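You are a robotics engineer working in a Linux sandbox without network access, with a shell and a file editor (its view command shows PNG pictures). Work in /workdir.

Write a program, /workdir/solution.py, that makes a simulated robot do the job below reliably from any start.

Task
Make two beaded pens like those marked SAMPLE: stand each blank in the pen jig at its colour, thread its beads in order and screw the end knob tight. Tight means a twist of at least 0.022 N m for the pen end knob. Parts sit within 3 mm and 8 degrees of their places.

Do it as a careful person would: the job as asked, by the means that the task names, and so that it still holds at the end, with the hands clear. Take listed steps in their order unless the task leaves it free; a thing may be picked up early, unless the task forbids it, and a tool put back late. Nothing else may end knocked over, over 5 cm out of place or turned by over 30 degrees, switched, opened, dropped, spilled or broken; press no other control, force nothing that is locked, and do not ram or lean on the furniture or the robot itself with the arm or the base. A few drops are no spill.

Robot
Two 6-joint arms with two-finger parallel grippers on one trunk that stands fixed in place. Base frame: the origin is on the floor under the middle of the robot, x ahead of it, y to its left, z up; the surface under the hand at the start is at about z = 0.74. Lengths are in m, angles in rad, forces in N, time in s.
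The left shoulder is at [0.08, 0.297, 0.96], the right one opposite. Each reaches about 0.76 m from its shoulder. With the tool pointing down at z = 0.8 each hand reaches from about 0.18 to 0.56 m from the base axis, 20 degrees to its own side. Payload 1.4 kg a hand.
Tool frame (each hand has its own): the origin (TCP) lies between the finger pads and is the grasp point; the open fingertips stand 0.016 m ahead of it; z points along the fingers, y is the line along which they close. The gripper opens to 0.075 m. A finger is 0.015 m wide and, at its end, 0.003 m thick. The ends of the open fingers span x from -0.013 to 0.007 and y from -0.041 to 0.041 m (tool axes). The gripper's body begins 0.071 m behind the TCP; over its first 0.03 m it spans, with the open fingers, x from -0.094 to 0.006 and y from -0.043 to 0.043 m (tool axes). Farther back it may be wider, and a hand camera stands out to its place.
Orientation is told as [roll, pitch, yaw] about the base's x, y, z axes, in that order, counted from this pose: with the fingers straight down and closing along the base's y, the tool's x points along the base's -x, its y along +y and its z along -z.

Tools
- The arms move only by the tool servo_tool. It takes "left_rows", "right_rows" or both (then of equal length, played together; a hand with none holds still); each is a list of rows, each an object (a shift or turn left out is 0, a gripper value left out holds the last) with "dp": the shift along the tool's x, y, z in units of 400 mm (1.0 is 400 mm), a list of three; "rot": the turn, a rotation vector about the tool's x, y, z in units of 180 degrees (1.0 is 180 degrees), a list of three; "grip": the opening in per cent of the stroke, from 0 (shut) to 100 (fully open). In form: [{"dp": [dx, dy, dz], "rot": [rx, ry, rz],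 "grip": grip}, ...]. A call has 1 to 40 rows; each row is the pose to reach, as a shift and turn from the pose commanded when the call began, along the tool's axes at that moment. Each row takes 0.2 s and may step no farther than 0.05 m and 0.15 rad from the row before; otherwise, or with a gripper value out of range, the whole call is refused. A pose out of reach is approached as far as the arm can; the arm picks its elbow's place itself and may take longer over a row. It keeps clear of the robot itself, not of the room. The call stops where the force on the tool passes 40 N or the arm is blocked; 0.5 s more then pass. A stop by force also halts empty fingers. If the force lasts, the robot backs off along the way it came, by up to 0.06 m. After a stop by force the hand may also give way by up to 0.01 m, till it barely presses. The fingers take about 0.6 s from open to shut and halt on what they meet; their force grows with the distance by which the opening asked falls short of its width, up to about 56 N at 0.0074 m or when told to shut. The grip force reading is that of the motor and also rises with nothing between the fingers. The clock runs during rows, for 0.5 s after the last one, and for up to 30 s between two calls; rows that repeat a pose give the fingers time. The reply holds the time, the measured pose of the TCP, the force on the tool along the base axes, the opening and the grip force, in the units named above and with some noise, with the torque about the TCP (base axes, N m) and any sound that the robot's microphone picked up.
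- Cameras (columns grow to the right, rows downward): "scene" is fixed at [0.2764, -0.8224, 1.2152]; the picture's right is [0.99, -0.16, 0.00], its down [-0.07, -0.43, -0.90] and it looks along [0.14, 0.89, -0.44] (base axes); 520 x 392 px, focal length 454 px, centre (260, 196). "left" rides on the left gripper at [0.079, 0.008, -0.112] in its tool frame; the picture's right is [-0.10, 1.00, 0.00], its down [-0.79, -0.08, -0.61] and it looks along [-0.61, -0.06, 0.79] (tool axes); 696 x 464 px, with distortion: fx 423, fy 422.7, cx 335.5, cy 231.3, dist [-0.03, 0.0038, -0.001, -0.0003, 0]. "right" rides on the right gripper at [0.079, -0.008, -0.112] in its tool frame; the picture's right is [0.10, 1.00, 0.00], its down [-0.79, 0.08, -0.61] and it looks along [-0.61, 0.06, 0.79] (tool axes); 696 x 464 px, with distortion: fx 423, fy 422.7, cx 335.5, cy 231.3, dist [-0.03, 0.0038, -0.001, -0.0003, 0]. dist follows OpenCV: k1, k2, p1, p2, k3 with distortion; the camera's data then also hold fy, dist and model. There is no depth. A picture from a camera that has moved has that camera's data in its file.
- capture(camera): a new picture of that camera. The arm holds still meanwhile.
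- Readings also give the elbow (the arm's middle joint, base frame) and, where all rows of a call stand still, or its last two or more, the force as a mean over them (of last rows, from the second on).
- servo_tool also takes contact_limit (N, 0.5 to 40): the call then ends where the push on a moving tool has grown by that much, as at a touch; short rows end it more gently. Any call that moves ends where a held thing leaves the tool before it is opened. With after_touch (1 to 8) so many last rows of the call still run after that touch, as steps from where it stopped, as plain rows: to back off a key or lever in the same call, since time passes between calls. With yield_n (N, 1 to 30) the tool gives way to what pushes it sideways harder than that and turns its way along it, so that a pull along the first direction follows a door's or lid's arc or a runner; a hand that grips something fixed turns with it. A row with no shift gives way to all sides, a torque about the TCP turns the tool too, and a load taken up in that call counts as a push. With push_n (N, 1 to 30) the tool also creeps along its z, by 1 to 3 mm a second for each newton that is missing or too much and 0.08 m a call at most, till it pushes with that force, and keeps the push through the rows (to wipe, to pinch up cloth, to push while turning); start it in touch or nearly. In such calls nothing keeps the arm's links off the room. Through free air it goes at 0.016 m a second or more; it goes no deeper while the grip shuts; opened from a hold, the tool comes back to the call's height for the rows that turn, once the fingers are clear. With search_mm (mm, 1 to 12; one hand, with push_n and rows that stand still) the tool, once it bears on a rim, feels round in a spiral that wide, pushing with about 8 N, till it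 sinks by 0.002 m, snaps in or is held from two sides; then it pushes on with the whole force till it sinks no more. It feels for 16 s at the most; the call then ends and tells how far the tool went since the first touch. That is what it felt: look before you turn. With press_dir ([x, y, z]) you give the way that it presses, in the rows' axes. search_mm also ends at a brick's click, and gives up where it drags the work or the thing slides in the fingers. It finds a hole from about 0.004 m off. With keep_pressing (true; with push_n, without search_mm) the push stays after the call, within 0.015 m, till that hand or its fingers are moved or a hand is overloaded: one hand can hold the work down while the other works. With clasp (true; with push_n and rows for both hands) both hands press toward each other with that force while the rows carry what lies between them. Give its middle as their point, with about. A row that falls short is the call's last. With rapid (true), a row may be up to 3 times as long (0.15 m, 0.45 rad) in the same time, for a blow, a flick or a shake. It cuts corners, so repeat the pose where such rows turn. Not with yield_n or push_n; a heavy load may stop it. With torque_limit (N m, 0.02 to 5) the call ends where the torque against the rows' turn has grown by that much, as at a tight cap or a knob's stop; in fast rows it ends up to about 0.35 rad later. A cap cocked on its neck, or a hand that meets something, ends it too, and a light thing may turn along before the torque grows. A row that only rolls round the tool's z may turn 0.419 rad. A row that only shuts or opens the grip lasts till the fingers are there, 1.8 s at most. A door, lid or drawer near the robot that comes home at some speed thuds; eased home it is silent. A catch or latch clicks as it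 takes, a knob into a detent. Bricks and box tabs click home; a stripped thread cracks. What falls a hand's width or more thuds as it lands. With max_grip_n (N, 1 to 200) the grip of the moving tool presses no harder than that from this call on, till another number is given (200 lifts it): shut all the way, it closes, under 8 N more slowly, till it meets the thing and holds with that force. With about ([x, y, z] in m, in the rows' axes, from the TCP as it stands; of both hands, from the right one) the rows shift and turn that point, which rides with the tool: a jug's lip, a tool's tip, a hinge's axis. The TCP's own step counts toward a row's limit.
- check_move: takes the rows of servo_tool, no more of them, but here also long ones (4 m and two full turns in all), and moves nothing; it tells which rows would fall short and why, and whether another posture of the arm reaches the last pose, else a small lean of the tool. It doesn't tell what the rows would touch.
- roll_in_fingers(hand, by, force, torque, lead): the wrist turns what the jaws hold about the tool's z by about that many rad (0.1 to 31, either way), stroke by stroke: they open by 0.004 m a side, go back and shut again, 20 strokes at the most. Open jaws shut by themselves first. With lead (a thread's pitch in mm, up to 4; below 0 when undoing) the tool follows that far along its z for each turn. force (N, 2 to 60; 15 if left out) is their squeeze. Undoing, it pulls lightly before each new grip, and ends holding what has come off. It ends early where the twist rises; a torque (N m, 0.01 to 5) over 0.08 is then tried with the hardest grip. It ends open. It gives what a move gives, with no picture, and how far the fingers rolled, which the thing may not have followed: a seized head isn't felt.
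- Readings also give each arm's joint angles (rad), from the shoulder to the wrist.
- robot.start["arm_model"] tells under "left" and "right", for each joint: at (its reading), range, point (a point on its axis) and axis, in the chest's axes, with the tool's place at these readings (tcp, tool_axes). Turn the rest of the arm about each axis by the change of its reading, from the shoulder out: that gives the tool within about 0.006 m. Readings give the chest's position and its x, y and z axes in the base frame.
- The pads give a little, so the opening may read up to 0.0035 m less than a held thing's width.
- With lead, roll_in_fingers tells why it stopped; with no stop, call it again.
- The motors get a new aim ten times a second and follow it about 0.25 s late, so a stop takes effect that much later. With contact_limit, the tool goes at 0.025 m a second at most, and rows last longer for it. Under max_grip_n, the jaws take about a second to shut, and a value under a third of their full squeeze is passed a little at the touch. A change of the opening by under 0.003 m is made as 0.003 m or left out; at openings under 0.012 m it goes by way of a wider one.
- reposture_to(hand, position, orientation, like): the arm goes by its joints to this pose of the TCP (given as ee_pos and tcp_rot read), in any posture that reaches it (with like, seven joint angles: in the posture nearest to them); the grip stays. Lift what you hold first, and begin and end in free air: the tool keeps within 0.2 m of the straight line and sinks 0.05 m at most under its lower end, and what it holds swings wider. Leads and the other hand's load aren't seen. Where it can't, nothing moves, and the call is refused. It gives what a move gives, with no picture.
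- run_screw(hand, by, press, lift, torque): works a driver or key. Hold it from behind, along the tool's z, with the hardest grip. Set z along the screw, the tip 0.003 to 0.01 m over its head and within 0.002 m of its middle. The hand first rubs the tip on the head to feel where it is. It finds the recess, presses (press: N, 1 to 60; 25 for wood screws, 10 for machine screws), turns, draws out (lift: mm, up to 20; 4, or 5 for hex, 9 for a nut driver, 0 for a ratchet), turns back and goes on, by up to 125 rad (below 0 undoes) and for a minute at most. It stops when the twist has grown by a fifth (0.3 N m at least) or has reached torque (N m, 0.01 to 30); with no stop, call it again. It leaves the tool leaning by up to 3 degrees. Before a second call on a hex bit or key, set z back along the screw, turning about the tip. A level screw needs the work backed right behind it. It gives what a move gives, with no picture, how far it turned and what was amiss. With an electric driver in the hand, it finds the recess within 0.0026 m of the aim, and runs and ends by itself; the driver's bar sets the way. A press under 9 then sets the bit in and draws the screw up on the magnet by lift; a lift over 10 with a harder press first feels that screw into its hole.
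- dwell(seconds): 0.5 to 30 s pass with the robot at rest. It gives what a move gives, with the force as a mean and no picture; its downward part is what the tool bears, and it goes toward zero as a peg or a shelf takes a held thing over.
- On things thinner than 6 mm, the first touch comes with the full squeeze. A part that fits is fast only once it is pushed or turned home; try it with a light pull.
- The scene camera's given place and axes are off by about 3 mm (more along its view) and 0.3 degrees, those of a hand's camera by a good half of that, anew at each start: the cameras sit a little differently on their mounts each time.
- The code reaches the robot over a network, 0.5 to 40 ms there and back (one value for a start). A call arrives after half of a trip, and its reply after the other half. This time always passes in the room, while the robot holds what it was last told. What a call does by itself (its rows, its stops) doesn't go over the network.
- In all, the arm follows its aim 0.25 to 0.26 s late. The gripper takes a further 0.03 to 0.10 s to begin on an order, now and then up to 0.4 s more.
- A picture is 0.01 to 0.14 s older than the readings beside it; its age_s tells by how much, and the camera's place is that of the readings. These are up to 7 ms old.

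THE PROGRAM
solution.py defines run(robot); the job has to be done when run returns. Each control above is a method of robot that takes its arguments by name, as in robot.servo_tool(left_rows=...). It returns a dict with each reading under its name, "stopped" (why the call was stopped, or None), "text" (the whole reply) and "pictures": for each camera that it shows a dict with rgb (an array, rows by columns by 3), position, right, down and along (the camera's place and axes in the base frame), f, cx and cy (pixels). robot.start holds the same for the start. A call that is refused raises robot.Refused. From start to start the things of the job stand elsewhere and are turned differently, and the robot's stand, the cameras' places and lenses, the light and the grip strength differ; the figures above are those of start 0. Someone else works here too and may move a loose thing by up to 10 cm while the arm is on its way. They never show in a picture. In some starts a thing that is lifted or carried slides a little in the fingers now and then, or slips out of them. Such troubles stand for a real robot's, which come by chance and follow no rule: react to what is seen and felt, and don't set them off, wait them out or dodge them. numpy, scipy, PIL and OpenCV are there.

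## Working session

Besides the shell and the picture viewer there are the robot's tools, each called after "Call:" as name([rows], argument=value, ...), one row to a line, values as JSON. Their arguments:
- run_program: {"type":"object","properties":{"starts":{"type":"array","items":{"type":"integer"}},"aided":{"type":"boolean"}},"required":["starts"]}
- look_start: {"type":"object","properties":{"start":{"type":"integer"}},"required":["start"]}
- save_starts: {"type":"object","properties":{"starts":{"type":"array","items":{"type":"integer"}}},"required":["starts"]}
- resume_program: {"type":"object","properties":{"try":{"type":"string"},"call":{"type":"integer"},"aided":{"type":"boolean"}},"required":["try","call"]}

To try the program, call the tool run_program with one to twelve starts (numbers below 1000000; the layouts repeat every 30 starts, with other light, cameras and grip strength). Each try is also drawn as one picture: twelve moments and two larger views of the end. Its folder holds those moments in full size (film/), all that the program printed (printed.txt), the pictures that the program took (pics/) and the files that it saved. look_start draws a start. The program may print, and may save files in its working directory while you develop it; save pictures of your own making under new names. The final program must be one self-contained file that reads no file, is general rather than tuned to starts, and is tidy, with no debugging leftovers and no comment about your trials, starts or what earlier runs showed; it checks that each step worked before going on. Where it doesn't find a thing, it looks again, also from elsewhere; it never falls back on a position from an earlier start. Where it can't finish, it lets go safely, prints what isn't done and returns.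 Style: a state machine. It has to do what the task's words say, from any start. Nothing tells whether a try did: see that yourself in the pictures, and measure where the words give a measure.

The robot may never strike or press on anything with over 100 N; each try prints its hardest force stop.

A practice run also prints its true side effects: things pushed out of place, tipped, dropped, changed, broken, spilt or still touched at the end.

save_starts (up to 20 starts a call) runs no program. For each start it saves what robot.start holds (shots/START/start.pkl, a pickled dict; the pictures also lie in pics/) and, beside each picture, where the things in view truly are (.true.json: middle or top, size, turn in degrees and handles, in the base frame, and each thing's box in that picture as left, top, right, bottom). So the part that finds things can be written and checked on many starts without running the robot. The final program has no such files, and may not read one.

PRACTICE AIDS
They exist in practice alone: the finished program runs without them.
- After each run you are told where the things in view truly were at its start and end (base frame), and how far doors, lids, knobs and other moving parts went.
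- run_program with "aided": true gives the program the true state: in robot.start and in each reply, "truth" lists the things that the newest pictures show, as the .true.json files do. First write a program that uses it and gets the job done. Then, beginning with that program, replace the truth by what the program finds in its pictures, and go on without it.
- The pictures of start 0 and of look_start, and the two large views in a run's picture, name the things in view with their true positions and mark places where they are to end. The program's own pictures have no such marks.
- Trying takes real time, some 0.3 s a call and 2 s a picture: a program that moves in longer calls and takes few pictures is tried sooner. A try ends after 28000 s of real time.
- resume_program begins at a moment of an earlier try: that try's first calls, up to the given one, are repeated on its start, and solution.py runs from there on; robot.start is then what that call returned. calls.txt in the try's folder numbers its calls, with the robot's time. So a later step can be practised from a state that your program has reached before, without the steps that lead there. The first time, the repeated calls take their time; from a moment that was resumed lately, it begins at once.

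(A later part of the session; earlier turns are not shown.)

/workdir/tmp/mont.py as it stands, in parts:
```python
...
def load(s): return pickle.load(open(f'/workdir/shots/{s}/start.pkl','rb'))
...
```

```bash
mkdir -p /workdir/dev && cd /workdir && cat > dev/base.py <<'E'
import numpy as np
from scipy.spatial.transform import Rotation as Ro
DOWN=np.diag([-1.,1.,-1.])
def rv(v): return Ro.from_rotvec(v).as_matrix()
def logR(R): return Ro.from_matrix(R).as_rotvec()
def Rz(a): return rv([0,0,a])
def Ry(a): return rv([0,a,0])
def Rx(a): return rv([a,0,0])
def ori(yaw,pitch,roll=0.): return Rz(yaw)@Ry(-pitch)@Rx(roll)@DOWN
SIDE={'left':1,'right':-1}
LO=np.array([-2.58309,-1.53589,0.03491,-1.53589,0.03491,-2.05949]);HI=np.array([3.01942,2.05949,3.05433,1.53589,3.10669,2.05949])
def chain(h):
    s=SIDE[h]
    P=np.array([[.06,.3*s,.9191],[.08,.3*s,.96],[.08,.3*s,1.224],[.02,.3*s,1.469],[.02,.3*s,1.543],[.02,.3*s,1.543]])
    A=np.array([[0,0,-s],[0,1,0],[0,1,0],[0,1,0],[-s,0,0],[0,1,0]],float)
    return P,A,np.array([.064,.1337*s,1.543]),np.array([[1,0,0],[0,0,-s],[0,s,0]],float)
def fk(h,q,frames=False):
    P,A,t,R0=chain(h);R=np.eye(3);o=np.zeros(3);pts=[];ax=[]
    for i in range(6):
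        pts.append(R@P[i]+o);ax.append(R@A[i])
        r=rv(A[i]*q[i]);o=R@(P[i]-r@P[i])+o;R=R@r
    if frames: return R@t+o,R@R0,np.array(pts),np.array(ax)
    return R@t+o,R@R0
def ik(h,p,R):
    s=SIDE[h];W=p-R@np.array([.044,0,.1663])-np.array([.06,.3*s,.96])
    az=np.arctan2(W[1],W[0]);Rl=Rz(-az)@R;z=Rl[:,2]
    q5=np.arccos(np.clip(-s*z[1],-1,1));phi=np.arctan2(z[0],z[2])
    if phi<-1: phi+=2*np.pi
    r=np.hypot(W[0],W[1])-.02-.074*np.sin(phi);hh=W[2]-.074*np.cos(phi)
    a,b=.264,np.hypot(.06,.245);d=np.hypot(r,hh)
    c=(d*d-a*a-b*b)/(2*a*b)
    if abs(c)>1: return None
    e=np.arccos(c);q2=np.arctan2(r,hh)-np.arctan2(b*np.sin(e),a+b*np.cos(e));q3=e+np.arctan2(.06,.245)
    M=(Ry(phi)@Rx(-s*q5)).T@Rl@chain(h)[3].T
    return np.array([-s*az,q2,q3,phi-q2-q3,q5,np.arctan2(M[0,2],M[0,0])])
def margin(h,p,R):
    q=ik(h,p,R)
    if q is None: return -1
    return min((q-LO).min(),(HI-q).min(),q[2]-0.245)
def pose(r,h): return np.array(r[h+'_ee_pos']),Ro.from_euler('xyz',r[h+'_tcp_rot']).as_matrix()@DOWN
def joints(r,h): return np.array(r[h+'_joint angles'])[[0,1,3,4,5,6]]
class Arm:
    def __init__(s,robot,h):
        s.robot=robot;s.h=h;s.r=robot.start;s.p,s.R=pose(s.r,h)
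    def rows(s,p,R,step=0.035,turn=0.12,grip=None,n=None,hold=0):
        dp=s.R.T@(p-s.p);dr=logR(s.R.T@R)
        n=n or max(1,int(np.ceil(max(np.linalg.norm(dp)/step,np.linalg.norm(dr)/turn))))
        rows=[{'dp':list(dp*k/n/.4),'rot':list(dr*k/n/np.pi)} for k in list(range(1,n+1))+[n]*hold]
        if grip is not None:
            for r in rows:r['grip']=grip
        return rows
    def go(s,p,R=None,step=0.035,turn=0.12,grip=None,n=None,hold=0,**kw):
        R=s.R if R is None else R;p=np.array(p,float)
        s.r=s.robot.servo_tool(**{s.h+'_rows':s.rows(p,R,step,turn,grip,n,hold)},**kw)
        s.p,s.R=p,R
        if s.r['stopped']: print('STOP',s.r['stopped'])
        return s.r
    def err(s):
        p,R=pose(s.r,s.h);return (p-s.p)*1000,np.degrees(logR(R@s.R.T))
E
cat > tmp/t1.py <<'E'
import sys;sys.path.insert(0,'/workdir/dev')
from base import *
import pickle
np.set_printoptions(precision=3,suppress=True,linewidth=200)
d=pickle.load(open('shots/1/start.pkl','rb'))
for h in SIDE:
    p,R=pose(d,h);q=joints(d,h);print(q,ik(h,p,R),fk(h,q)[0],p)
    for _ in range(3):
        q=np.random.uniform(LO,HI);q[0]*=.3;q[1]=abs(q[1])*.6;q[2]=1.2;print(q,ik(h,*fk(h,q)))
# max radial reach for pitch, z
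for z in [0.75,0.78,0.82,0.86,0.92,0.94]:
    out=[]
    for th in [0,10,20,30,45,60,75,90]:
        ok=[r for r in np.arange(.1,.85,.005) if margin('right',np.array([.06+r,-.3,z]),ori(0,np.radians(th)))>0.05]
        out.append(f'{th}:{ok[0]:.3f}-{ok[-1]:.3f}' if ok else '-')
    print(z,*out)
E
python3 tmp/t1.py
cat > solution.py <<'E'
import sys,time,os
sys.path.insert(0,'/workdir/dev')
from base import *
np.set_printoptions(precision=2,suppress=True,linewidth=200)
def run(robot):
    print(os.getcwd(),[a for a in dir(robot) if not a.startswith('_')])
    R=Arm(robot,'right');L=Arm(robot,'left')
    def look(a,p,yaw,pitch,grip=None):
        t=time.time();r=a.go(p,ori(np.radians(yaw),np.radians(pitch)),grip=grip);t1=time.time()
        print(a.h,p,yaw,pitch,'err',*a.err(),'F',r[a.h+'_contact_force'],r['time'],list(r.get('pictures',{})),round(t1-t,2))
        c=robot.capture(camera=a.h);print('  cap',round(time.time()-t1,2),c.get('time'))
        return r,c
    r,c=look(R,[.42,-.17,.82],0,0)
    print(r['text']);print(c['text']);print(c.keys())
    look(R,[.43,-.10,.79],20,20)
    look(R,[.43,-.10,.86],20,20)
    look(R,[.47,-.06,.84],30,15)
    look(R,[.5,-.2,.93],0,45)
    look(R,[.6,-.22,.90],0,50)
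    look(R,[.4,-.3,.97],0,0)
    look(L,[.40,.19,.83],0,0)
    look(L,[.385,.15,.795],0,20)
    look(L,[.45,.2,.9],0,40)
    look(L,[.57,.19,.88],-15,50)
    look(L,[.57,.19,.92],-15,60,grip=20)
E
```

```text
[-0.565  0.08   1.599  1.454  1.571 -0.565] [-0.566  0.08   1.6    1.455  1.57  -0.566] [0.264 0.457 1.016] [0.263 0.457 1.016]
[-0.766  0.049  1.2   -0.372  1.427  2.036] [-0.766  0.049  1.2   -0.372  1.427  2.036]
[-0.333  0.503  1.2    1.362  1.088 -1.603] [-0.333  0.503  1.2    1.362  1.088 -1.603]
[-0.103  0.839  1.2    0.431  0.771  0.859] [-0.103  0.839  1.2    0.431  0.771  0.859]
[0.572 0.328 1.463 1.354 1.574 0.569] [0.573 0.329 1.461 1.356 1.574 0.569] [ 0.316 -0.108  0.975] [ 0.316 -0.107  0.975]
[-0.266  0.915  1.2   -0.494  3.054  0.204] [-0.266  0.915  1.2   -0.494  3.054  0.204]
[-0.267  0.306  1.2    0.174  2.958  0.556] [-0.267  0.306  1.2    0.174  2.958  0.556]
[-0.473  0.983  1.2   -0.632  1.722 -0.899] [-0.473  0.983  1.2   -0.632  1.722 -0.899]
0.75 0:0.100-0.490 10:0.110-0.530 20:0.155-0.575 30:0.200-0.615 45:0.260-0.670 60:0.335-0.715 75:0.480-0.745 90:0.595-0.745
0.78 0:0.100-0.485 10:0.100-0.530 20:0.140-0.570 30:0.190-0.615 45:0.255-0.670 60:0.305-0.720 75:0.455-0.750 90:0.585-0.755
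0.82 0:0.100-0.480 10:0.100-0.520 20:0.100-0.565 30:0.140-0.610 45:0.235-0.670 60:0.305-0.720 75:0.410-0.755 90:0.565-0.765
0.86 0:0.100-0.465 10:0.100-0.510 20:0.100-0.555 30:0.100-0.600 45:0.140-0.660 60:0.285-0.715 75:0.340-0.755 90:0.535-0.770
0.92 0:0.100-0.430 10:0.100-0.490 20:0.100-0.535 30:0.100-0.580 45:0.110-0.645 60:0.180-0.705 75:0.315-0.750 90:0.445-0.775
0.94 0:0.100-0.415 10:0.100-0.475 20:0.100-0.525 30:0.100-0.570 45:0.100-0.640 60:0.170-0.700 75:0.290-0.745 90:0.365-0.775
```

Call:
run_program(starts=[0])

```text
start 0: the program ran to its end; ended at 17 s after 24 calls; force stops 0; side effects: none; picture: runs/004_start0/film.png
truly, at the start (base frame, m): pink pen blank middle [0.628, 0.148, 0.827], turned -69.0 degrees; cream ball bead middle [0.507, -0.273, 0.756], turned -90.0 degrees; gold spacer bead middle [0.331, -0.286, 0.744], turned -99.0 degrees; red book bead middle [0.427, 0.199, 0.759], turned -85.0 degrees; gold spacer bead middle [0.435, -0.091, 0.744], turned 151.0 degrees; pink ball bead middle [0.433, 0.034, 0.748], turned 176.0 degrees; teal pen blank middle [0.606, 0.204, 0.827], turned -69.0 degrees; purple cube bead middle [0.431, 0.153, 0.755], turned -85.0 degrees; yellow daisy bead middle [0.397, -0.357, 0.745], turned 22.0 degrees; white barrel bead middle [0.39, -0.192, 0.75], turned 99.0 degrees; gold spacer bead middle [0.447, -0.168, 0.752], turned 131.0 degrees; green ball bead middle [0.623, 0.038, 0.748], turned 132.0 degrees; pen end knob middle [0.423, 0.244, 0.756], turned -85.0 degrees; pen end knob middle [0.383, 0.149, 0.756], turned -85.0 degrees; blue ball bead middle [0.375, 0.24, 0.756], turned -85.0 degrees; bead board middle [0.405, 0.174, 0.746], turned -85.0 degrees
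truly, at the end (base frame, m): pink pen blank middle [0.628, 0.148, 0.827], turned -69.0 degrees; cream ball bead middle [0.507, -0.273, 0.756], turned -90.0 degrees; gold spacer bead middle [0.331, -0.286, 0.744], turned -99.0 degrees; red book bead middle [0.427, 0.199, 0.759], turned -85.0 degrees; gold spacer bead middle [0.435, -0.091, 0.744], turned 151.0 degrees; pink ball bead middle [0.433, 0.034, 0.748], turned 176.0 degrees; teal pen blank middle [0.606, 0.204, 0.827], turned -69.0 degrees; purple cube bead middle [0.431, 0.153, 0.755], turned -85.0 degrees; yellow daisy bead middle [0.397, -0.357, 0.745], turned 22.0 degrees; white barrel bead middle [0.39, -0.192, 0.75], turned 99.0 degrees; gold spacer bead middle [0.447, -0.168, 0.752], turned 131.0 degrees; green ball bead middle [0.623, 0.038, 0.748], turned 132.0 degrees; pen end knob middle [0.383, 0.149, 0.756], turned -85.0 degrees; pen blank holder middle [0.617, 0.176, 0.76], turned -69.0 degrees; orange cube bead middle [0.459, -0.273, 0.755], turned -90.0 degrees; letter e block middle [0.52, 0.335, 0.752], turned -89.0 degrees
/workdir/runs/004_start0 ['Refused', 'start']
right [0.42, -0.17, 0.82] 0 0 err [-3.  -0.5  1.3] [0.11 0.   0.  ] F [-5.6, -1.7, 0.6] 1.8 [] 0.92
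  cap 0.52 None
time: 1.8
left_ee_pos: [0.3067, 0.2505, 0.9748]
left_tcp_rot: [0.007, 0.0, 0.004]
left_contact_force: [0.0, -0.5, -0.6]
left_wrist_torque: [-0.02, -0.01, -0.01]
left_finger_gap: 0.075
left_grip_force: 0.1
left_joint angles: [0.171, 0.086, 0.0, 1.756, 1.3, 1.578, 0.175]
left_elbow: [0.1018, 0.2931, 1.2231]
right_ee_pos: [0.417, -0.1705, 0.8213]
right_tcp_rot: [0.002, 0.0, 0.0]
right_contact_force: [-5.6, -1.7, 0.6]
right_wrist_torque: [-0.02, 0.0, -0.04]
right_finger_gap: 0.075
right_grip_force: 0.2
right_joint angles: [0.312, 0.698, 0.0, 1.522, 0.92, 1.569, 0.312]
right_elbow: [0.2411, -0.2419, 1.1622]
right joints allow a turn about the tool's z of: [1.745, -2.443]
chest position: [0.0001, -0.0001, 0.96]
chest axes: [[1.0, 0.0, 0.0], [0.0, 1.0, 0.0], [0.0, 0.0, 1.0]]
taken
dict_keys(['stopped', 'text', 'taken', 'pictures'])
right [0.43, -0.1, 0.79] 20 20 err [-1.3 -0.1 -2.3] [ 0.19  0.26 -0.36] F [4.0, 2.4, -0.6] 3.3 [] 0.77
  cap 0.5 None
right [0.43, -0.1, 0.86] 20 20 err [-1.9 -1.1 -2.8] [ 0.11  0.17 -0.06] F [-0.4, 0.2, -1.6] 4.2 [] 0.52
  cap 0.51 None
right [0.47, -0.06, 0.84] 30 15 err [ 1.2 -1.7  0.6] [-0.19 -0.12 -0.15] F [-8.1, -5.8, 0.0] 5.2 [] 0.48
  cap 0.6 None
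right [0.5, -0.2, 0.93] 0 45 err [-1.8  1.8 -1.8] [-0.29  0.37  0.29] F [-0.4, 0.3, -1.9] 7.1 [] 0.88
  cap 0.55 None
right [0.6, -0.22, 0.9] 0 50 err [-2.5  0.   0.2] [ 0.26 -0.08 -0.21] F [-7.4, -1.1, -0.4] 8.4 [] 0.69
  cap 0.54 None
right [0.4, -0.3, 0.97] 0 0 err [ 1.4  0.6 -0.1] [-0.11 -0.11  0.11] F [-5.9, 1.2, -3.1] 10.6 [] 1.16
  cap 0.61 None
left [0.4, 0.19, 0.83] 0 0 err [0.  0.1 0.5] [-0.23 -0.    0.23] F [-6.2, 3.0, 0.4] 12.3 [] 0.84
  cap 0.53 None
left [0.385, 0.15, 0.795] 0 20 err [ 1.3 -2.3 -2.9] [-0.16  0.41 -0.29] F [5.5, -2.4, -0.5] 13.4 [] 0.56
  cap 0.53 None
left [0.45, 0.2, 0.9] 0 40 err [-2.6 -1.8 -2.4] [ 0.13  0.69 -0.  ] F [1.0, -0.9, -4.3] 14.8 [] 0.64
  cap 0.52 None
left [0.57, 0.19, 0.88] -15 50 err [-1.1 -0.1  1.2] [ 0.09 -0.1  -0.05] F [-5.8, 0.9, 0.7] 16.1 [] 0.73
  cap 0.72 None
left [0.57, 0.19, 0.92] -15 60 err [ 0.2 -0.7 -1.2] [ 0.02  0.07 -0.07] F [5.3, -1.1, 0.2] 17.1 [] 0.53
  cap 0.6 None
```

```bash
cd /workdir; ls runs/004_start0 runs/004_start0/pics; head -5 runs/004_start0/calls.txt; cat > dev/mont.py <<'E'
import sys,cv2,numpy as np
# mont.py out cols scale files...
out,cols,sc=sys.argv[1],int(sys.argv[2]),float(sys.argv[3]);ims=[]
for f in sys.argv[4:]:
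    im=cv2.imread(f);im=cv2.resize(im,None,fx=sc,fy=sc,interpolation=cv2.INTER_CUBIC if sc>1 else cv2.INTER_AREA)
    cv2.putText(im,f.split('/')[-1][:-4],(4,16),0,.55,(0,255,255),1);ims.append(im)
H=max(i.shape[0] for i in ims);W=max(i.shape[1] for i in ims)
ims=[cv2.copyMakeBorder(i,0,H-i.shape[0],0,W-i.shape[1],0) for i in ims]
while len(ims)%cols: ims.append(ims[0]*0)
cv2.imwrite(out,np.vstack([np.hstack(ims[i:i+cols]) for i in range(0,len(ims),cols)]))
E
python3 dev/mont.py tmp/a.png 3 1 $(ls runs/004_start0/pics/*right.png | tail -7 | head -6); python3 dev/mont.py tmp/b.png 3 1 $(ls runs/004_start0/pics/*left.png | tail -5)
```

```text
runs/004_start0:
calls.txt
film
film.png
pics
printed.txt
solution.py

runs/004_start0/pics:
000_left.json
000_left.png
000_right.json
000_right.png
000_scene.json
000_scene.png
002_right.json
002_right.png
004_right.json
004_right.png
006_right.json
006_right.png
009_right.json
009_right.png
011_right.json
011_right.png
013_right.json
013_right.png
016_right.json
016_right.png
018_left.json
018_left.png
020_left.json
020_left.png
022_left.json
022_left.png
025_left.json
025_left.png
027_left.json
027_left.png
1 1.8 s servo_tool
2 1.8 s capture
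3 3.3 s servo_tool
4 3.3 s capture
5 4.2 s servo_tool
```

View /workdir/tmp/a.png

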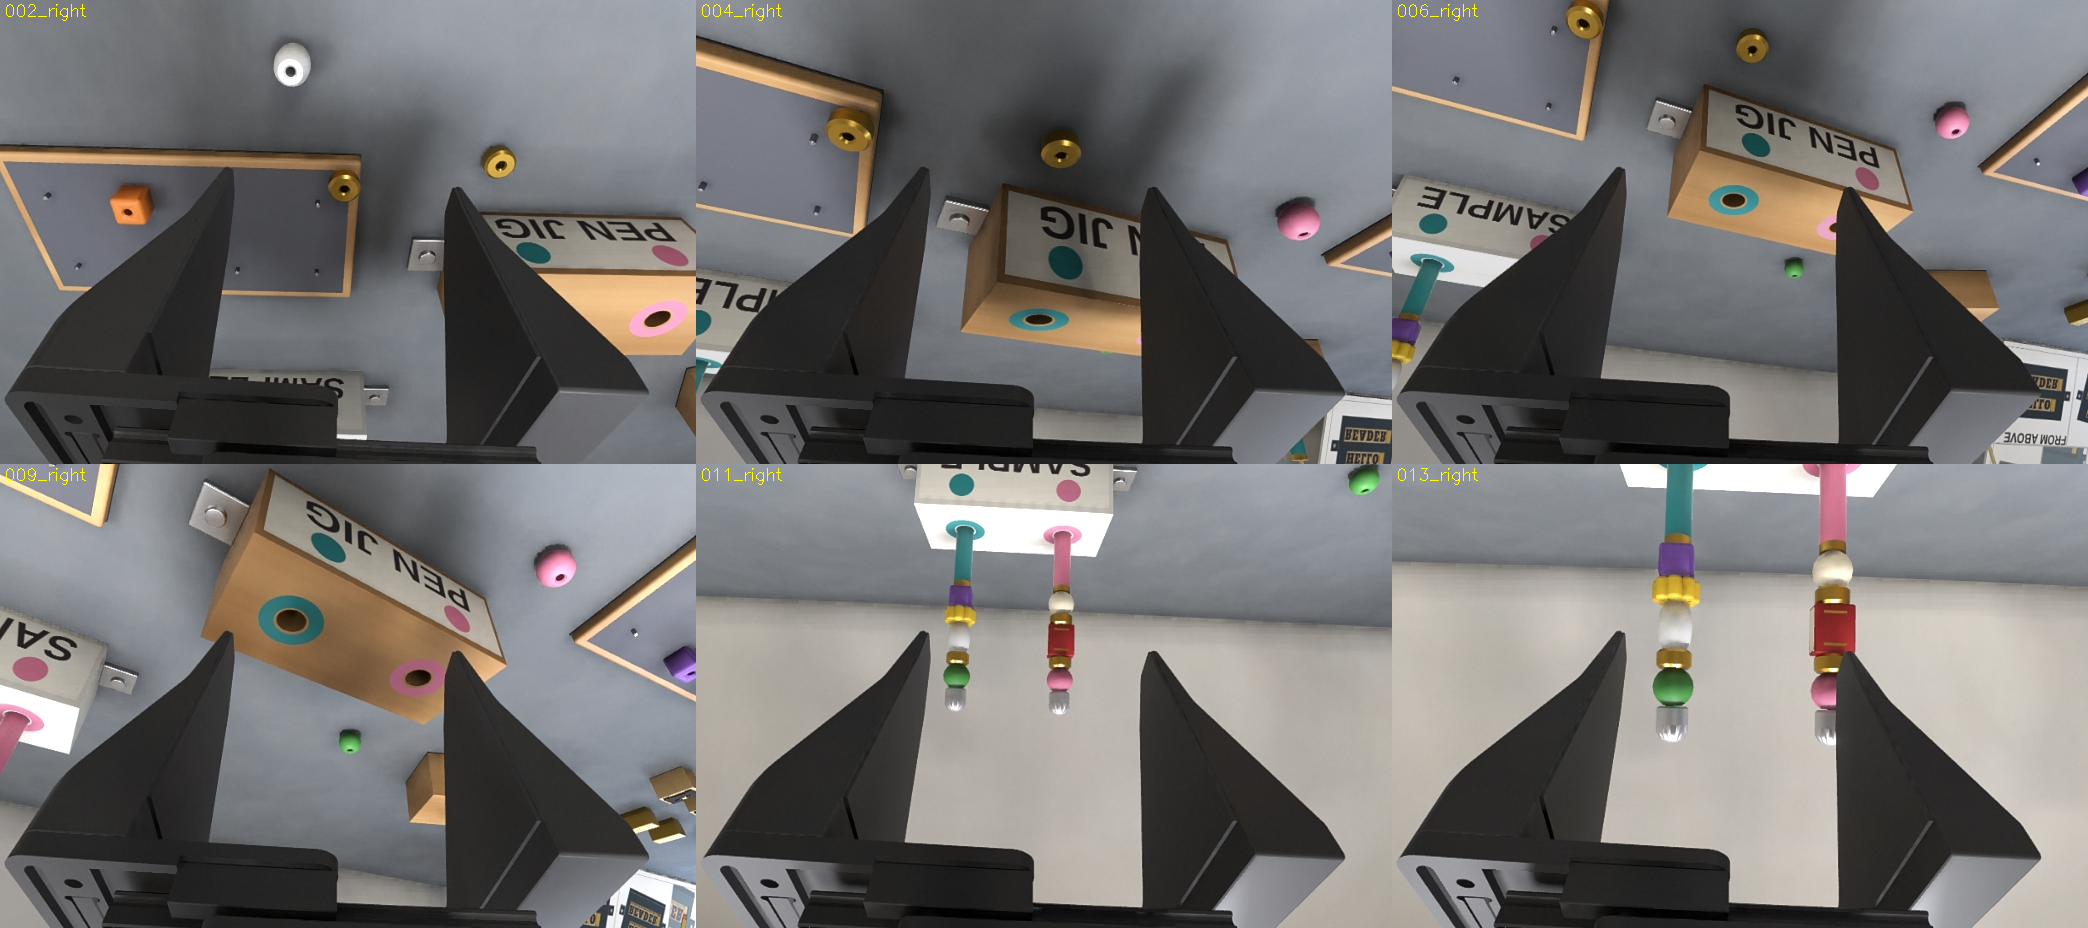

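View /workdir/tmp/b.png

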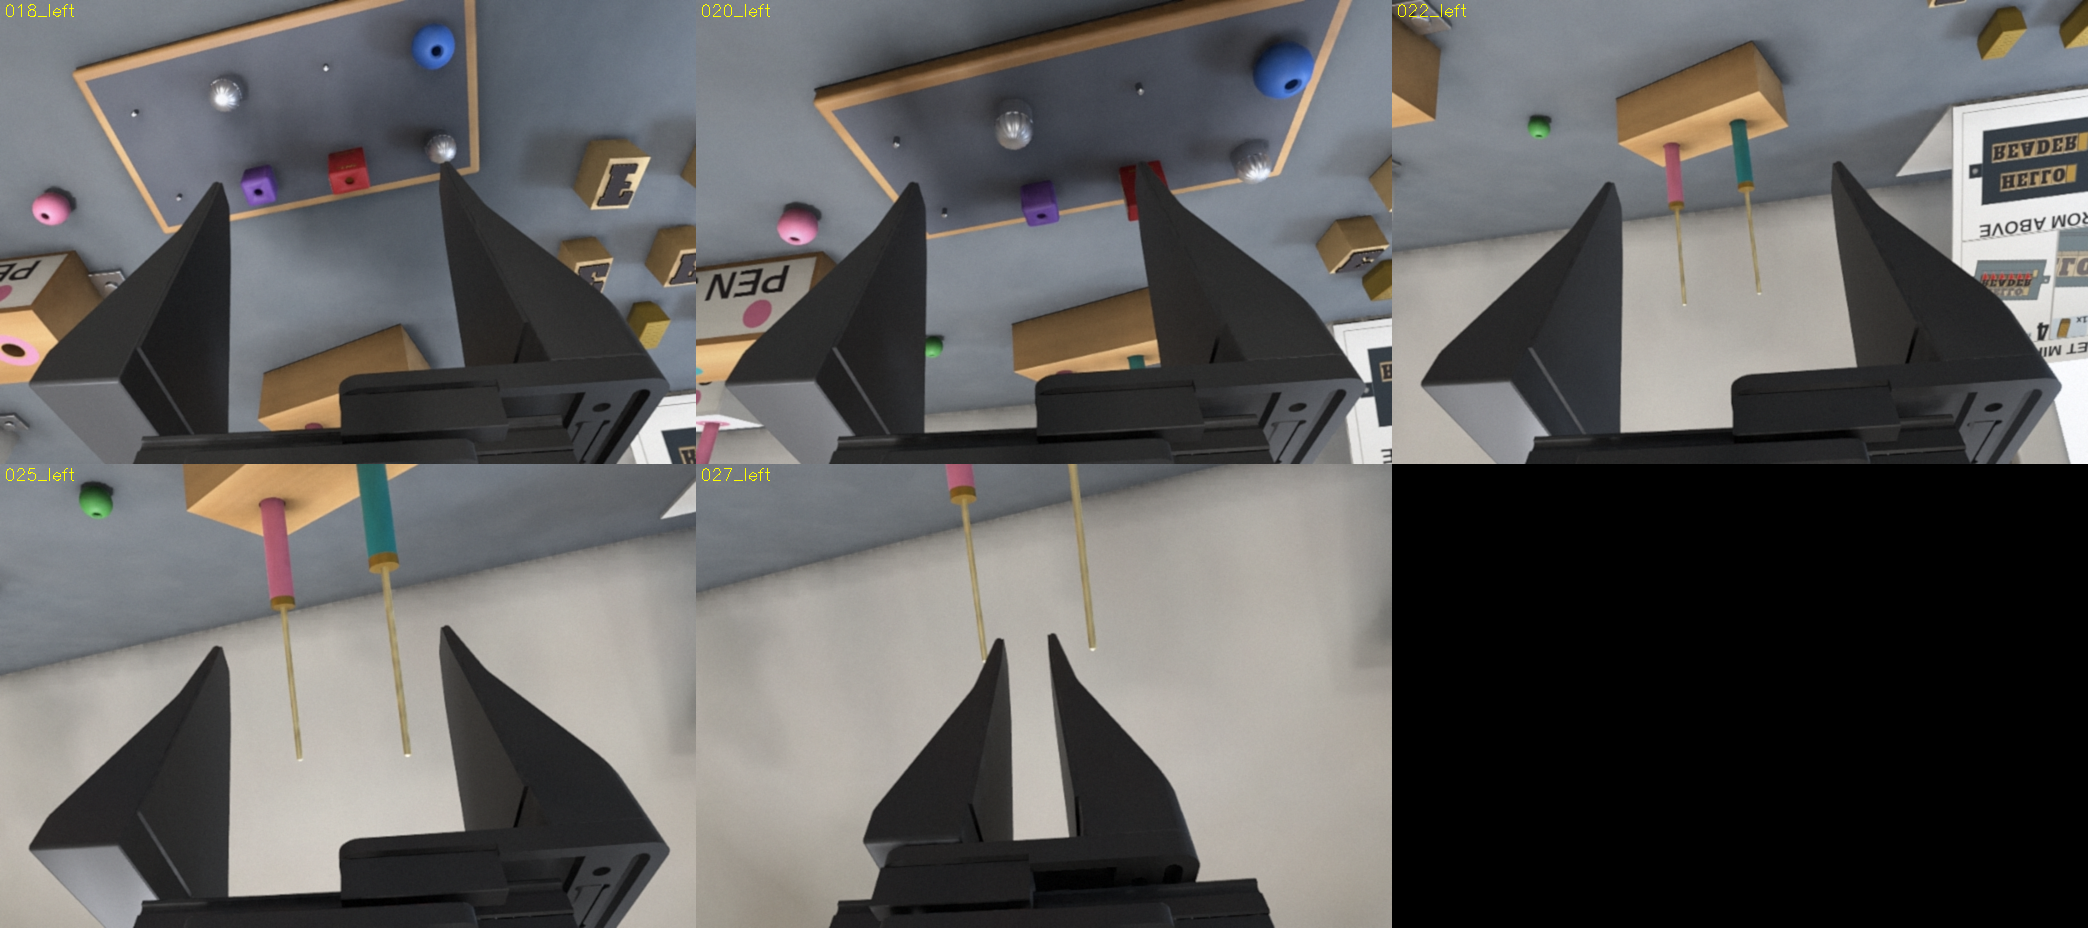

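```bash
cd /workdir; cat > dev/crop.py <<'E'
import sys,cv2,numpy as np
# crop.py out cols size scale file:x:y ...
out,cols,sz,sc=sys.argv[1],int(sys.argv[2]),int(sys.argv[3]),float(sys.argv[4]);ims=[]
for a in sys.argv[5:]:
    f,x,y=a.split(':');im=cv2.imread(f);im=cv2.getRectSubPix(im,(sz,sz),(int(x)-.5,int(y)-.5))
    im=cv2.resize(im,None,fx=sc,fy=sc,interpolation=cv2.INTER_CUBIC)
    cv2.putText(im,f.split('/')[-1][:-4],(4,16),0,.5,(0,255,255),1);ims.append(im)
while len(ims)%cols: ims.append(ims[0]*0)
cv2.imwrite(out,np.vstack([np.hstack(ims[i:i+cols]) for i in range(0,len(ims),cols)]))
E
P=runs/004_start0/pics; python3 dev/crop.py tmp/a.png 4 80 5 $P/002_right.png:292:66 $P/004_right.png:365:150 $P/004_right.png:602:220 $P/009_right.png:292:156 $P/013_right.png:282:100 $P/013_right.png:280:180 $P/013_right.png:280:250 $P/013_right.png:440:160 $P/020_left.png:318:125 $P/020_left.png:343:203 $P/018_left.png:349:172 $P/027_left.png:395:170
```

```text
(no output)
```

View /workdir/tmp/a.png

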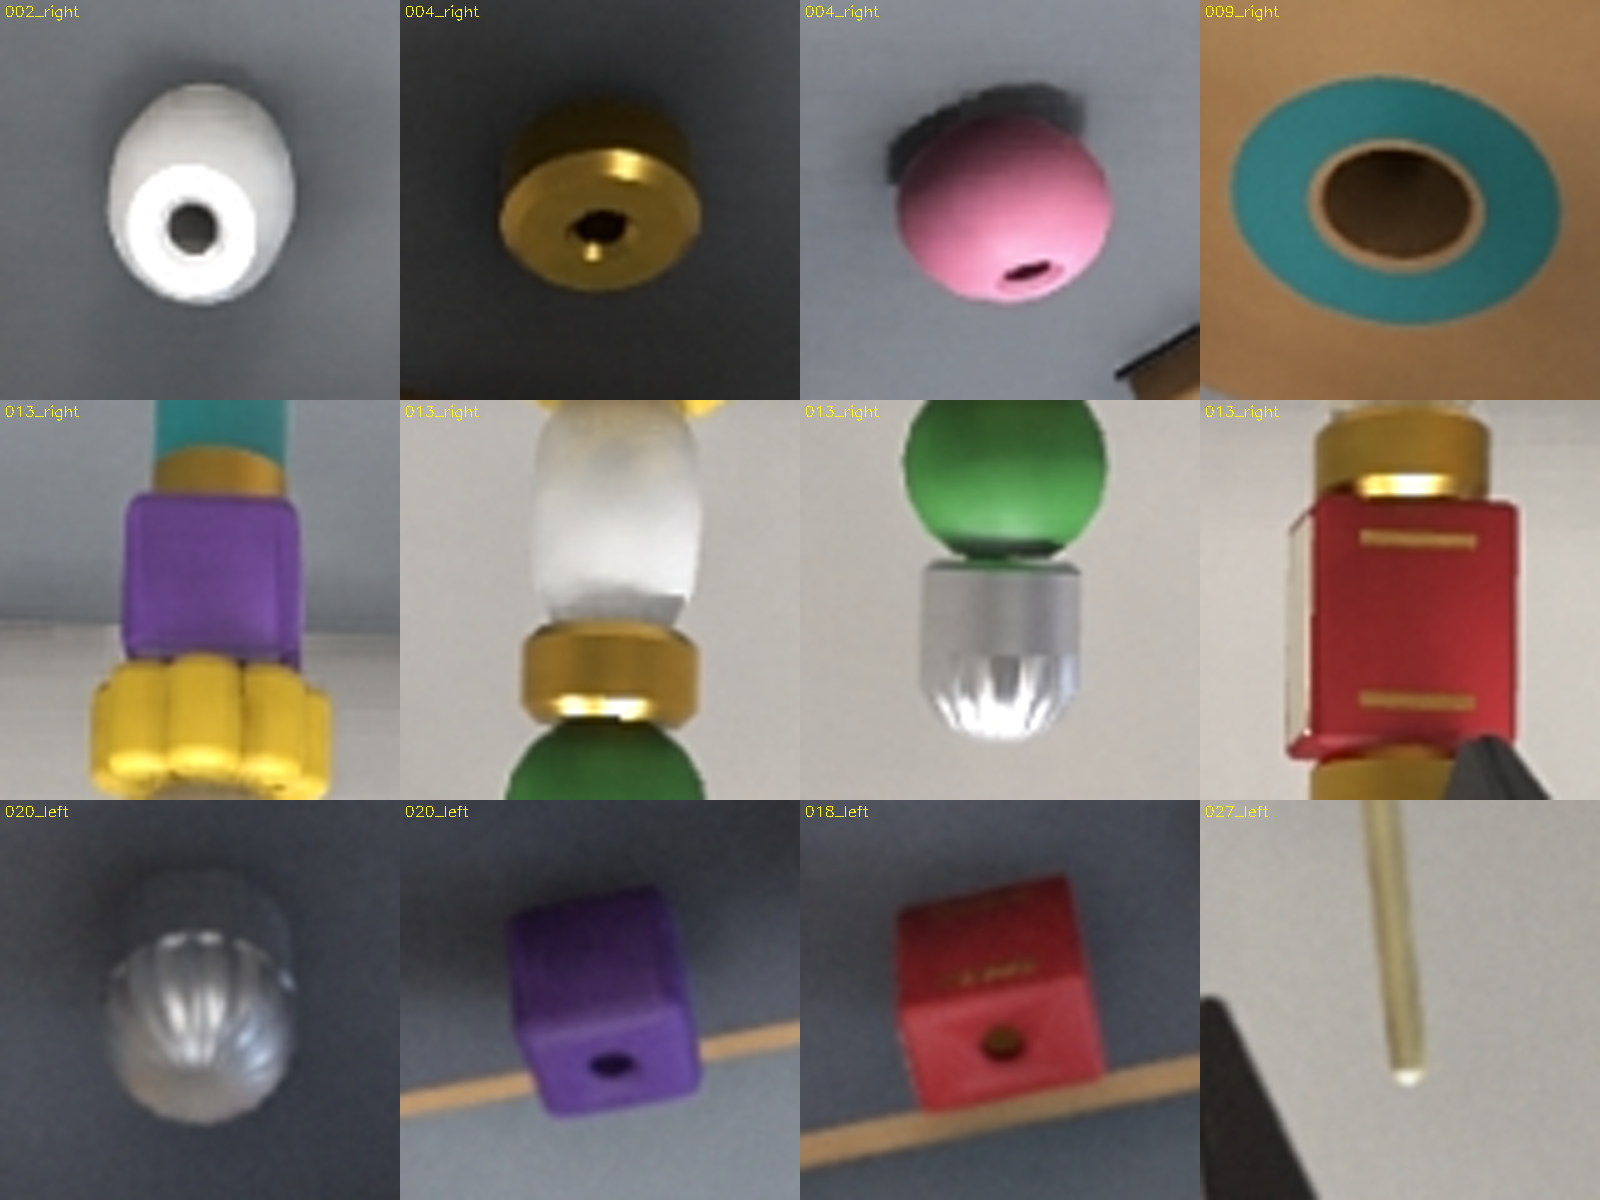

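```bash
cd /workdir; df -h . | tail -1; cat > solution.py <<'E'
import sys,time,os,pickle
sys.path.insert(0,'/workdir/dev')
from base import *
np.set_printoptions(precision=2,suppress=True,linewidth=200)
def run(robot):
    A={h:Arm(robot,h) for h in SIDE};log=[];rng=np.random.default_rng(1)
    def park(h): A[h].go([.25,.42*SIDE[h],1.0],ori(0,0))
    def snap(h,tag=''):
        c=robot.capture(camera=h)['pictures'][h]
        log.append(dict(h=h,r={k:v for k,v in A[h].r.items() if k not in('pictures','text')},pic=c,cmd=(A[h].p,A[h].R),tag=tag))
    park('left');park('right');log.append(dict(h='scene',pic=robot.capture(camera='scene')['pictures']['scene']))
    for h in SIDE:
        a=A[h];s=SIDE[h];n=0
        while n<36:
            tgt=np.array([rng.uniform(.47,.62),rng.uniform(-.17,.1) if s<0 else rng.uniform(-.08,.1),.78])
            R=ori(np.radians(rng.uniform(-70,40)*s),np.radians(rng.uniform(-15,40)),np.radians(rng.uniform(-12,12)))
            p=tgt-R@np.array([-.574,0,.819])*rng.uniform(.05,.28)
            if not(.84<p[2]<1.03 and p[0]<.5) or margin(h,p,R)<.12: continue
            a.go(p,R);snap(h);n+=1
            if n%9==0:
                for d in [(.01,0,0),(0,.01,0),(0,0,.01)]:
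                    for sg in (1,-1):
                        a.go(p+sg*np.array(d),R);a.go(p,R);snap(h,'rep')
        a.go(a.p+[0,0,.05]);park(h)
    pickle.dump(log,open('log.pkl','wb'))
E
```

```text
/dev/vda        252G  1.5G   80G   2% /
```

Call:
run_program(starts=[0,1,8])

```text
start 0: the program ran to its end; ended at 215 s after 295 calls; force stops 0; side effects: none; picture: runs/005_start0/film.png
truly, at the start (base frame, m): pink pen blank middle [0.628, 0.148, 0.827], turned -69.0 degrees; cream ball bead middle [0.507, -0.273, 0.756], turned -90.0 degrees; gold spacer bead middle [0.331, -0.286, 0.744], turned -99.0 degrees; red book bead middle [0.427, 0.199, 0.759], turned -85.0 degrees; gold spacer bead middle [0.435, -0.091, 0.744], turned 151.0 degrees; pink ball bead middle [0.433, 0.034, 0.748], turned 176.0 degrees; teal pen blank middle [0.606, 0.204, 0.827], turned -69.0 degrees; purple cube bead middle [0.431, 0.153, 0.755], turned -85.0 degrees; yellow daisy bead middle [0.397, -0.357, 0.745], turned 22.0 degrees; white barrel bead middle [0.39, -0.192, 0.75], turned 99.0 degrees; gold spacer bead middle [0.447, -0.168, 0.752], turned 131.0 degrees; green ball bead middle [0.623, 0.038, 0.748], turned 132.0 degrees; pen end knob middle [0.423, 0.244, 0.756], turned -85.0 degrees; pen end knob middle [0.383, 0.149, 0.756], turned -85.0 degrees; blue ball bead middle [0.375, 0.24, 0.756], turned -85.0 degrees; bead board middle [0.405, 0.174, 0.746], turned -85.0 degrees
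truly, at the end (base frame, m): pink pen blank middle [0.628, 0.148, 0.827], turned -69.0 degrees; cream ball bead middle [0.507, -0.273, 0.756], turned -90.0 degrees; gold spacer bead middle [0.331, -0.286, 0.744], turned -99.0 degrees; gold spacer bead middle [0.435, -0.091, 0.744], turned 151.0 degrees; pink ball bead middle [0.433, 0.034, 0.748], turned 176.0 degrees; teal pen blank middle [0.606, 0.204, 0.827], turned -69.0 degrees; purple cube bead middle [0.431, 0.153, 0.755], turned -85.0 degrees; yellow daisy bead middle [0.397, -0.357, 0.745], turned 22.0 degrees; white barrel bead middle [0.39, -0.192, 0.75], turned 99.0 degrees; gold spacer bead middle [0.447, -0.168, 0.752], turned 131.0 degrees; green ball bead middle [0.623, 0.038, 0.748], turned 132.0 degrees; letter f block middle [0.453, 0.335, 0.752], turned -95.0 degrees; orange cube bead middle [0.459, -0.273, 0.755], turned -90.0 degrees; flower cup middle [0.253, -0.705, 0.77], turned -90.0 degrees; letter e block middle [0.52, 0.395, 0.752], turned -90.0 degrees; letter a block middle [0.52, 0.455, 0.752], turned -90.0 degrees

start 1: the program ran to its end; ended at 221 s after 295 calls; force stops 0; side effects: none; picture: runs/005_start1/film.png
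truly, at the start (base frame, m): pink pen blank middle [0.64, 0.003, 0.827], turned -89.0 degrees; cream ball bead middle [0.47, -0.26, 0.749], turned 15.0 degrees; gold spacer bead middle [0.368, -0.295, 0.752], turned -36.0 degrees; red book bead middle [0.543, 0.109, 0.751], turned 36.0 degrees; gold spacer bead middle [0.604, -0.115, 0.744], turned 174.0 degrees; pink ball bead middle [0.434, -0.049, 0.748], turned -141.0 degrees; teal pen blank middle [0.639, 0.063, 0.827], turned -89.0 degrees; purple cube bead middle [0.446, 0.069, 0.755], turned 180.0 degrees; yellow daisy bead middle [0.534, -0.414, 0.745], turned -87.0 degrees; white barrel bead middle [0.551, -0.202, 0.75], turned -9.0 degrees; gold spacer bead middle [0.355, -0.149, 0.752], turned 22.0 degrees; green ball bead middle [0.508, 0.036, 0.748], turned -17.0 degrees; pen end knob middle [0.546, 0.071, 0.748], turned -146.0 degrees; pen end knob middle [0.389, 0.086, 0.756], turned -82.0 degrees; orange cube bead middle [0.362, -0.232, 0.755], turned -93.0 degrees; bead board middle [0.387, -0.21, 0.746], turned -93.0 degrees
truly, at the end (base frame, m): pink pen blank middle [0.64, 0.003, 0.827], turned -89.0 degrees; cream ball bead middle [0.47, -0.26, 0.749], turned 15.0 degrees; gold spacer bead middle [0.368, -0.295, 0.752], turned -36.0 degrees; red book bead middle [0.543, 0.109, 0.751], turned 36.0 degrees; gold spacer bead middle [0.604, -0.115, 0.744], turned 174.0 degrees; pink ball bead middle [0.434, -0.049, 0.748], turned -141.0 degrees; teal pen blank middle [0.639, 0.063, 0.827], turned -89.0 degrees; purple cube bead middle [0.446, 0.069, 0.755], turned 180.0 degrees; yellow daisy bead middle [0.534, -0.414, 0.745], turned -87.0 degrees; white barrel bead middle [0.551, -0.202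, 0.75], turned -9.0 degrees; gold spacer bead middle [0.355, -0.149, 0.752], turned 22.0 degrees; green ball bead middle [0.508, 0.036, 0.748], turned -17.0 degrees; pen end knob middle [0.546, 0.071, 0.748], turned -146.0 degrees; pen end knob middle [0.389, 0.086, 0.756], turned -82.0 degrees; letter r block middle [0.453, 0.405, 0.752], turned -85.0 degrees; orange cube bead middle [0.362, -0.232, 0.755], turned -93.0 degrees

start 8: the program ran to its end; ended at 214 s after 295 calls; force stops 0; side effects: none; picture: runs/005_start8/film.png
truly, at the start (base frame, m): pink pen blank middle [0.625, 0.092, 0.827], turned -123.0 degrees; cream ball bead middle [0.531, -0.256, 0.749], turned -132.0 degrees; gold spacer bead middle [0.441, -0.33, 0.752], turned -58.0 degrees; red book bead middle [0.514, 0.171, 0.759], turned 21.0 degrees; gold spacer bead middle [0.392, -0.189, 0.752], turned -112.0 degrees; pink ball bead middle [0.434, 0.01, 0.748], turned -37.0 degrees; teal pen blank middle [0.657, 0.143, 0.827], turned -123.0 degrees; purple cube bead middle [0.519, 0.122, 0.755], turned 23.0 degrees; yellow daisy bead middle [0.618, -0.399, 0.745], turned -19.0 degrees; white barrel bead middle [0.369, -0.213, 0.758], turned -58.0 degrees; gold spacer bead middle [0.393, -0.252, 0.752], turned -58.0 degrees; green ball bead middle [0.638, -0.082, 0.748], turned -149.0 degrees; pen end knob middle [0.541, 0.216, 0.756], turned -93.0 degrees; pen end knob middle [0.325, -0.035, 0.748], turned 38.0 degrees; letter f block middle [0.453, 0.285, 0.752], turned -95.0 degrees; blue ball bead middle [0.493, 0.218, 0.756], turned -93.0 degrees
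truly, at the end (base frame, m): pink pen blank middle [0.625, 0.092, 0.827], turned -123.0 degrees; cream ball bead middle [0.531, -0.256, 0.749], turned -132.0 degrees; gold spacer bead middle [0.441, -0.33, 0.752], turned -58.0 degrees; red book bead middle [0.514, 0.171, 0.759], turned 21.0 degrees; gold spacer bead middle [0.392, -0.189, 0.752], turned -112.0 degrees; pink ball bead middle [0.434, 0.01, 0.748], turned -37.0 degrees; teal pen blank middle [0.657, 0.143, 0.827], turned -123.0 degrees; purple cube bead middle [0.519, 0.122, 0.755], turned 23.0 degrees; yellow daisy bead middle [0.618, -0.399, 0.745], turned -19.0 degrees; white barrel bead middle [0.369, -0.213, 0.758], turned -58.0 degrees; gold spacer bead middle [0.393, -0.252, 0.752], turned -58.0 degrees; green ball bead middle [0.638, -0.082, 0.748], turned -149.0 degrees; pen end knob middle [0.541, 0.216, 0.756], turned -93.0 degrees; pen end knob middle [0.325, -0.035, 0.748], turned 38.0 degrees; orange cube bead middle [0.417, -0.291, 0.755], turned -58.0 degrees; letter r block middle [0.453, 0.405, 0.752], turned -85.0 degrees
```

```bash
ls /workdir/runs
```

```text
002_start1
004_start0
005_start0
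005_start1
005_start8
```

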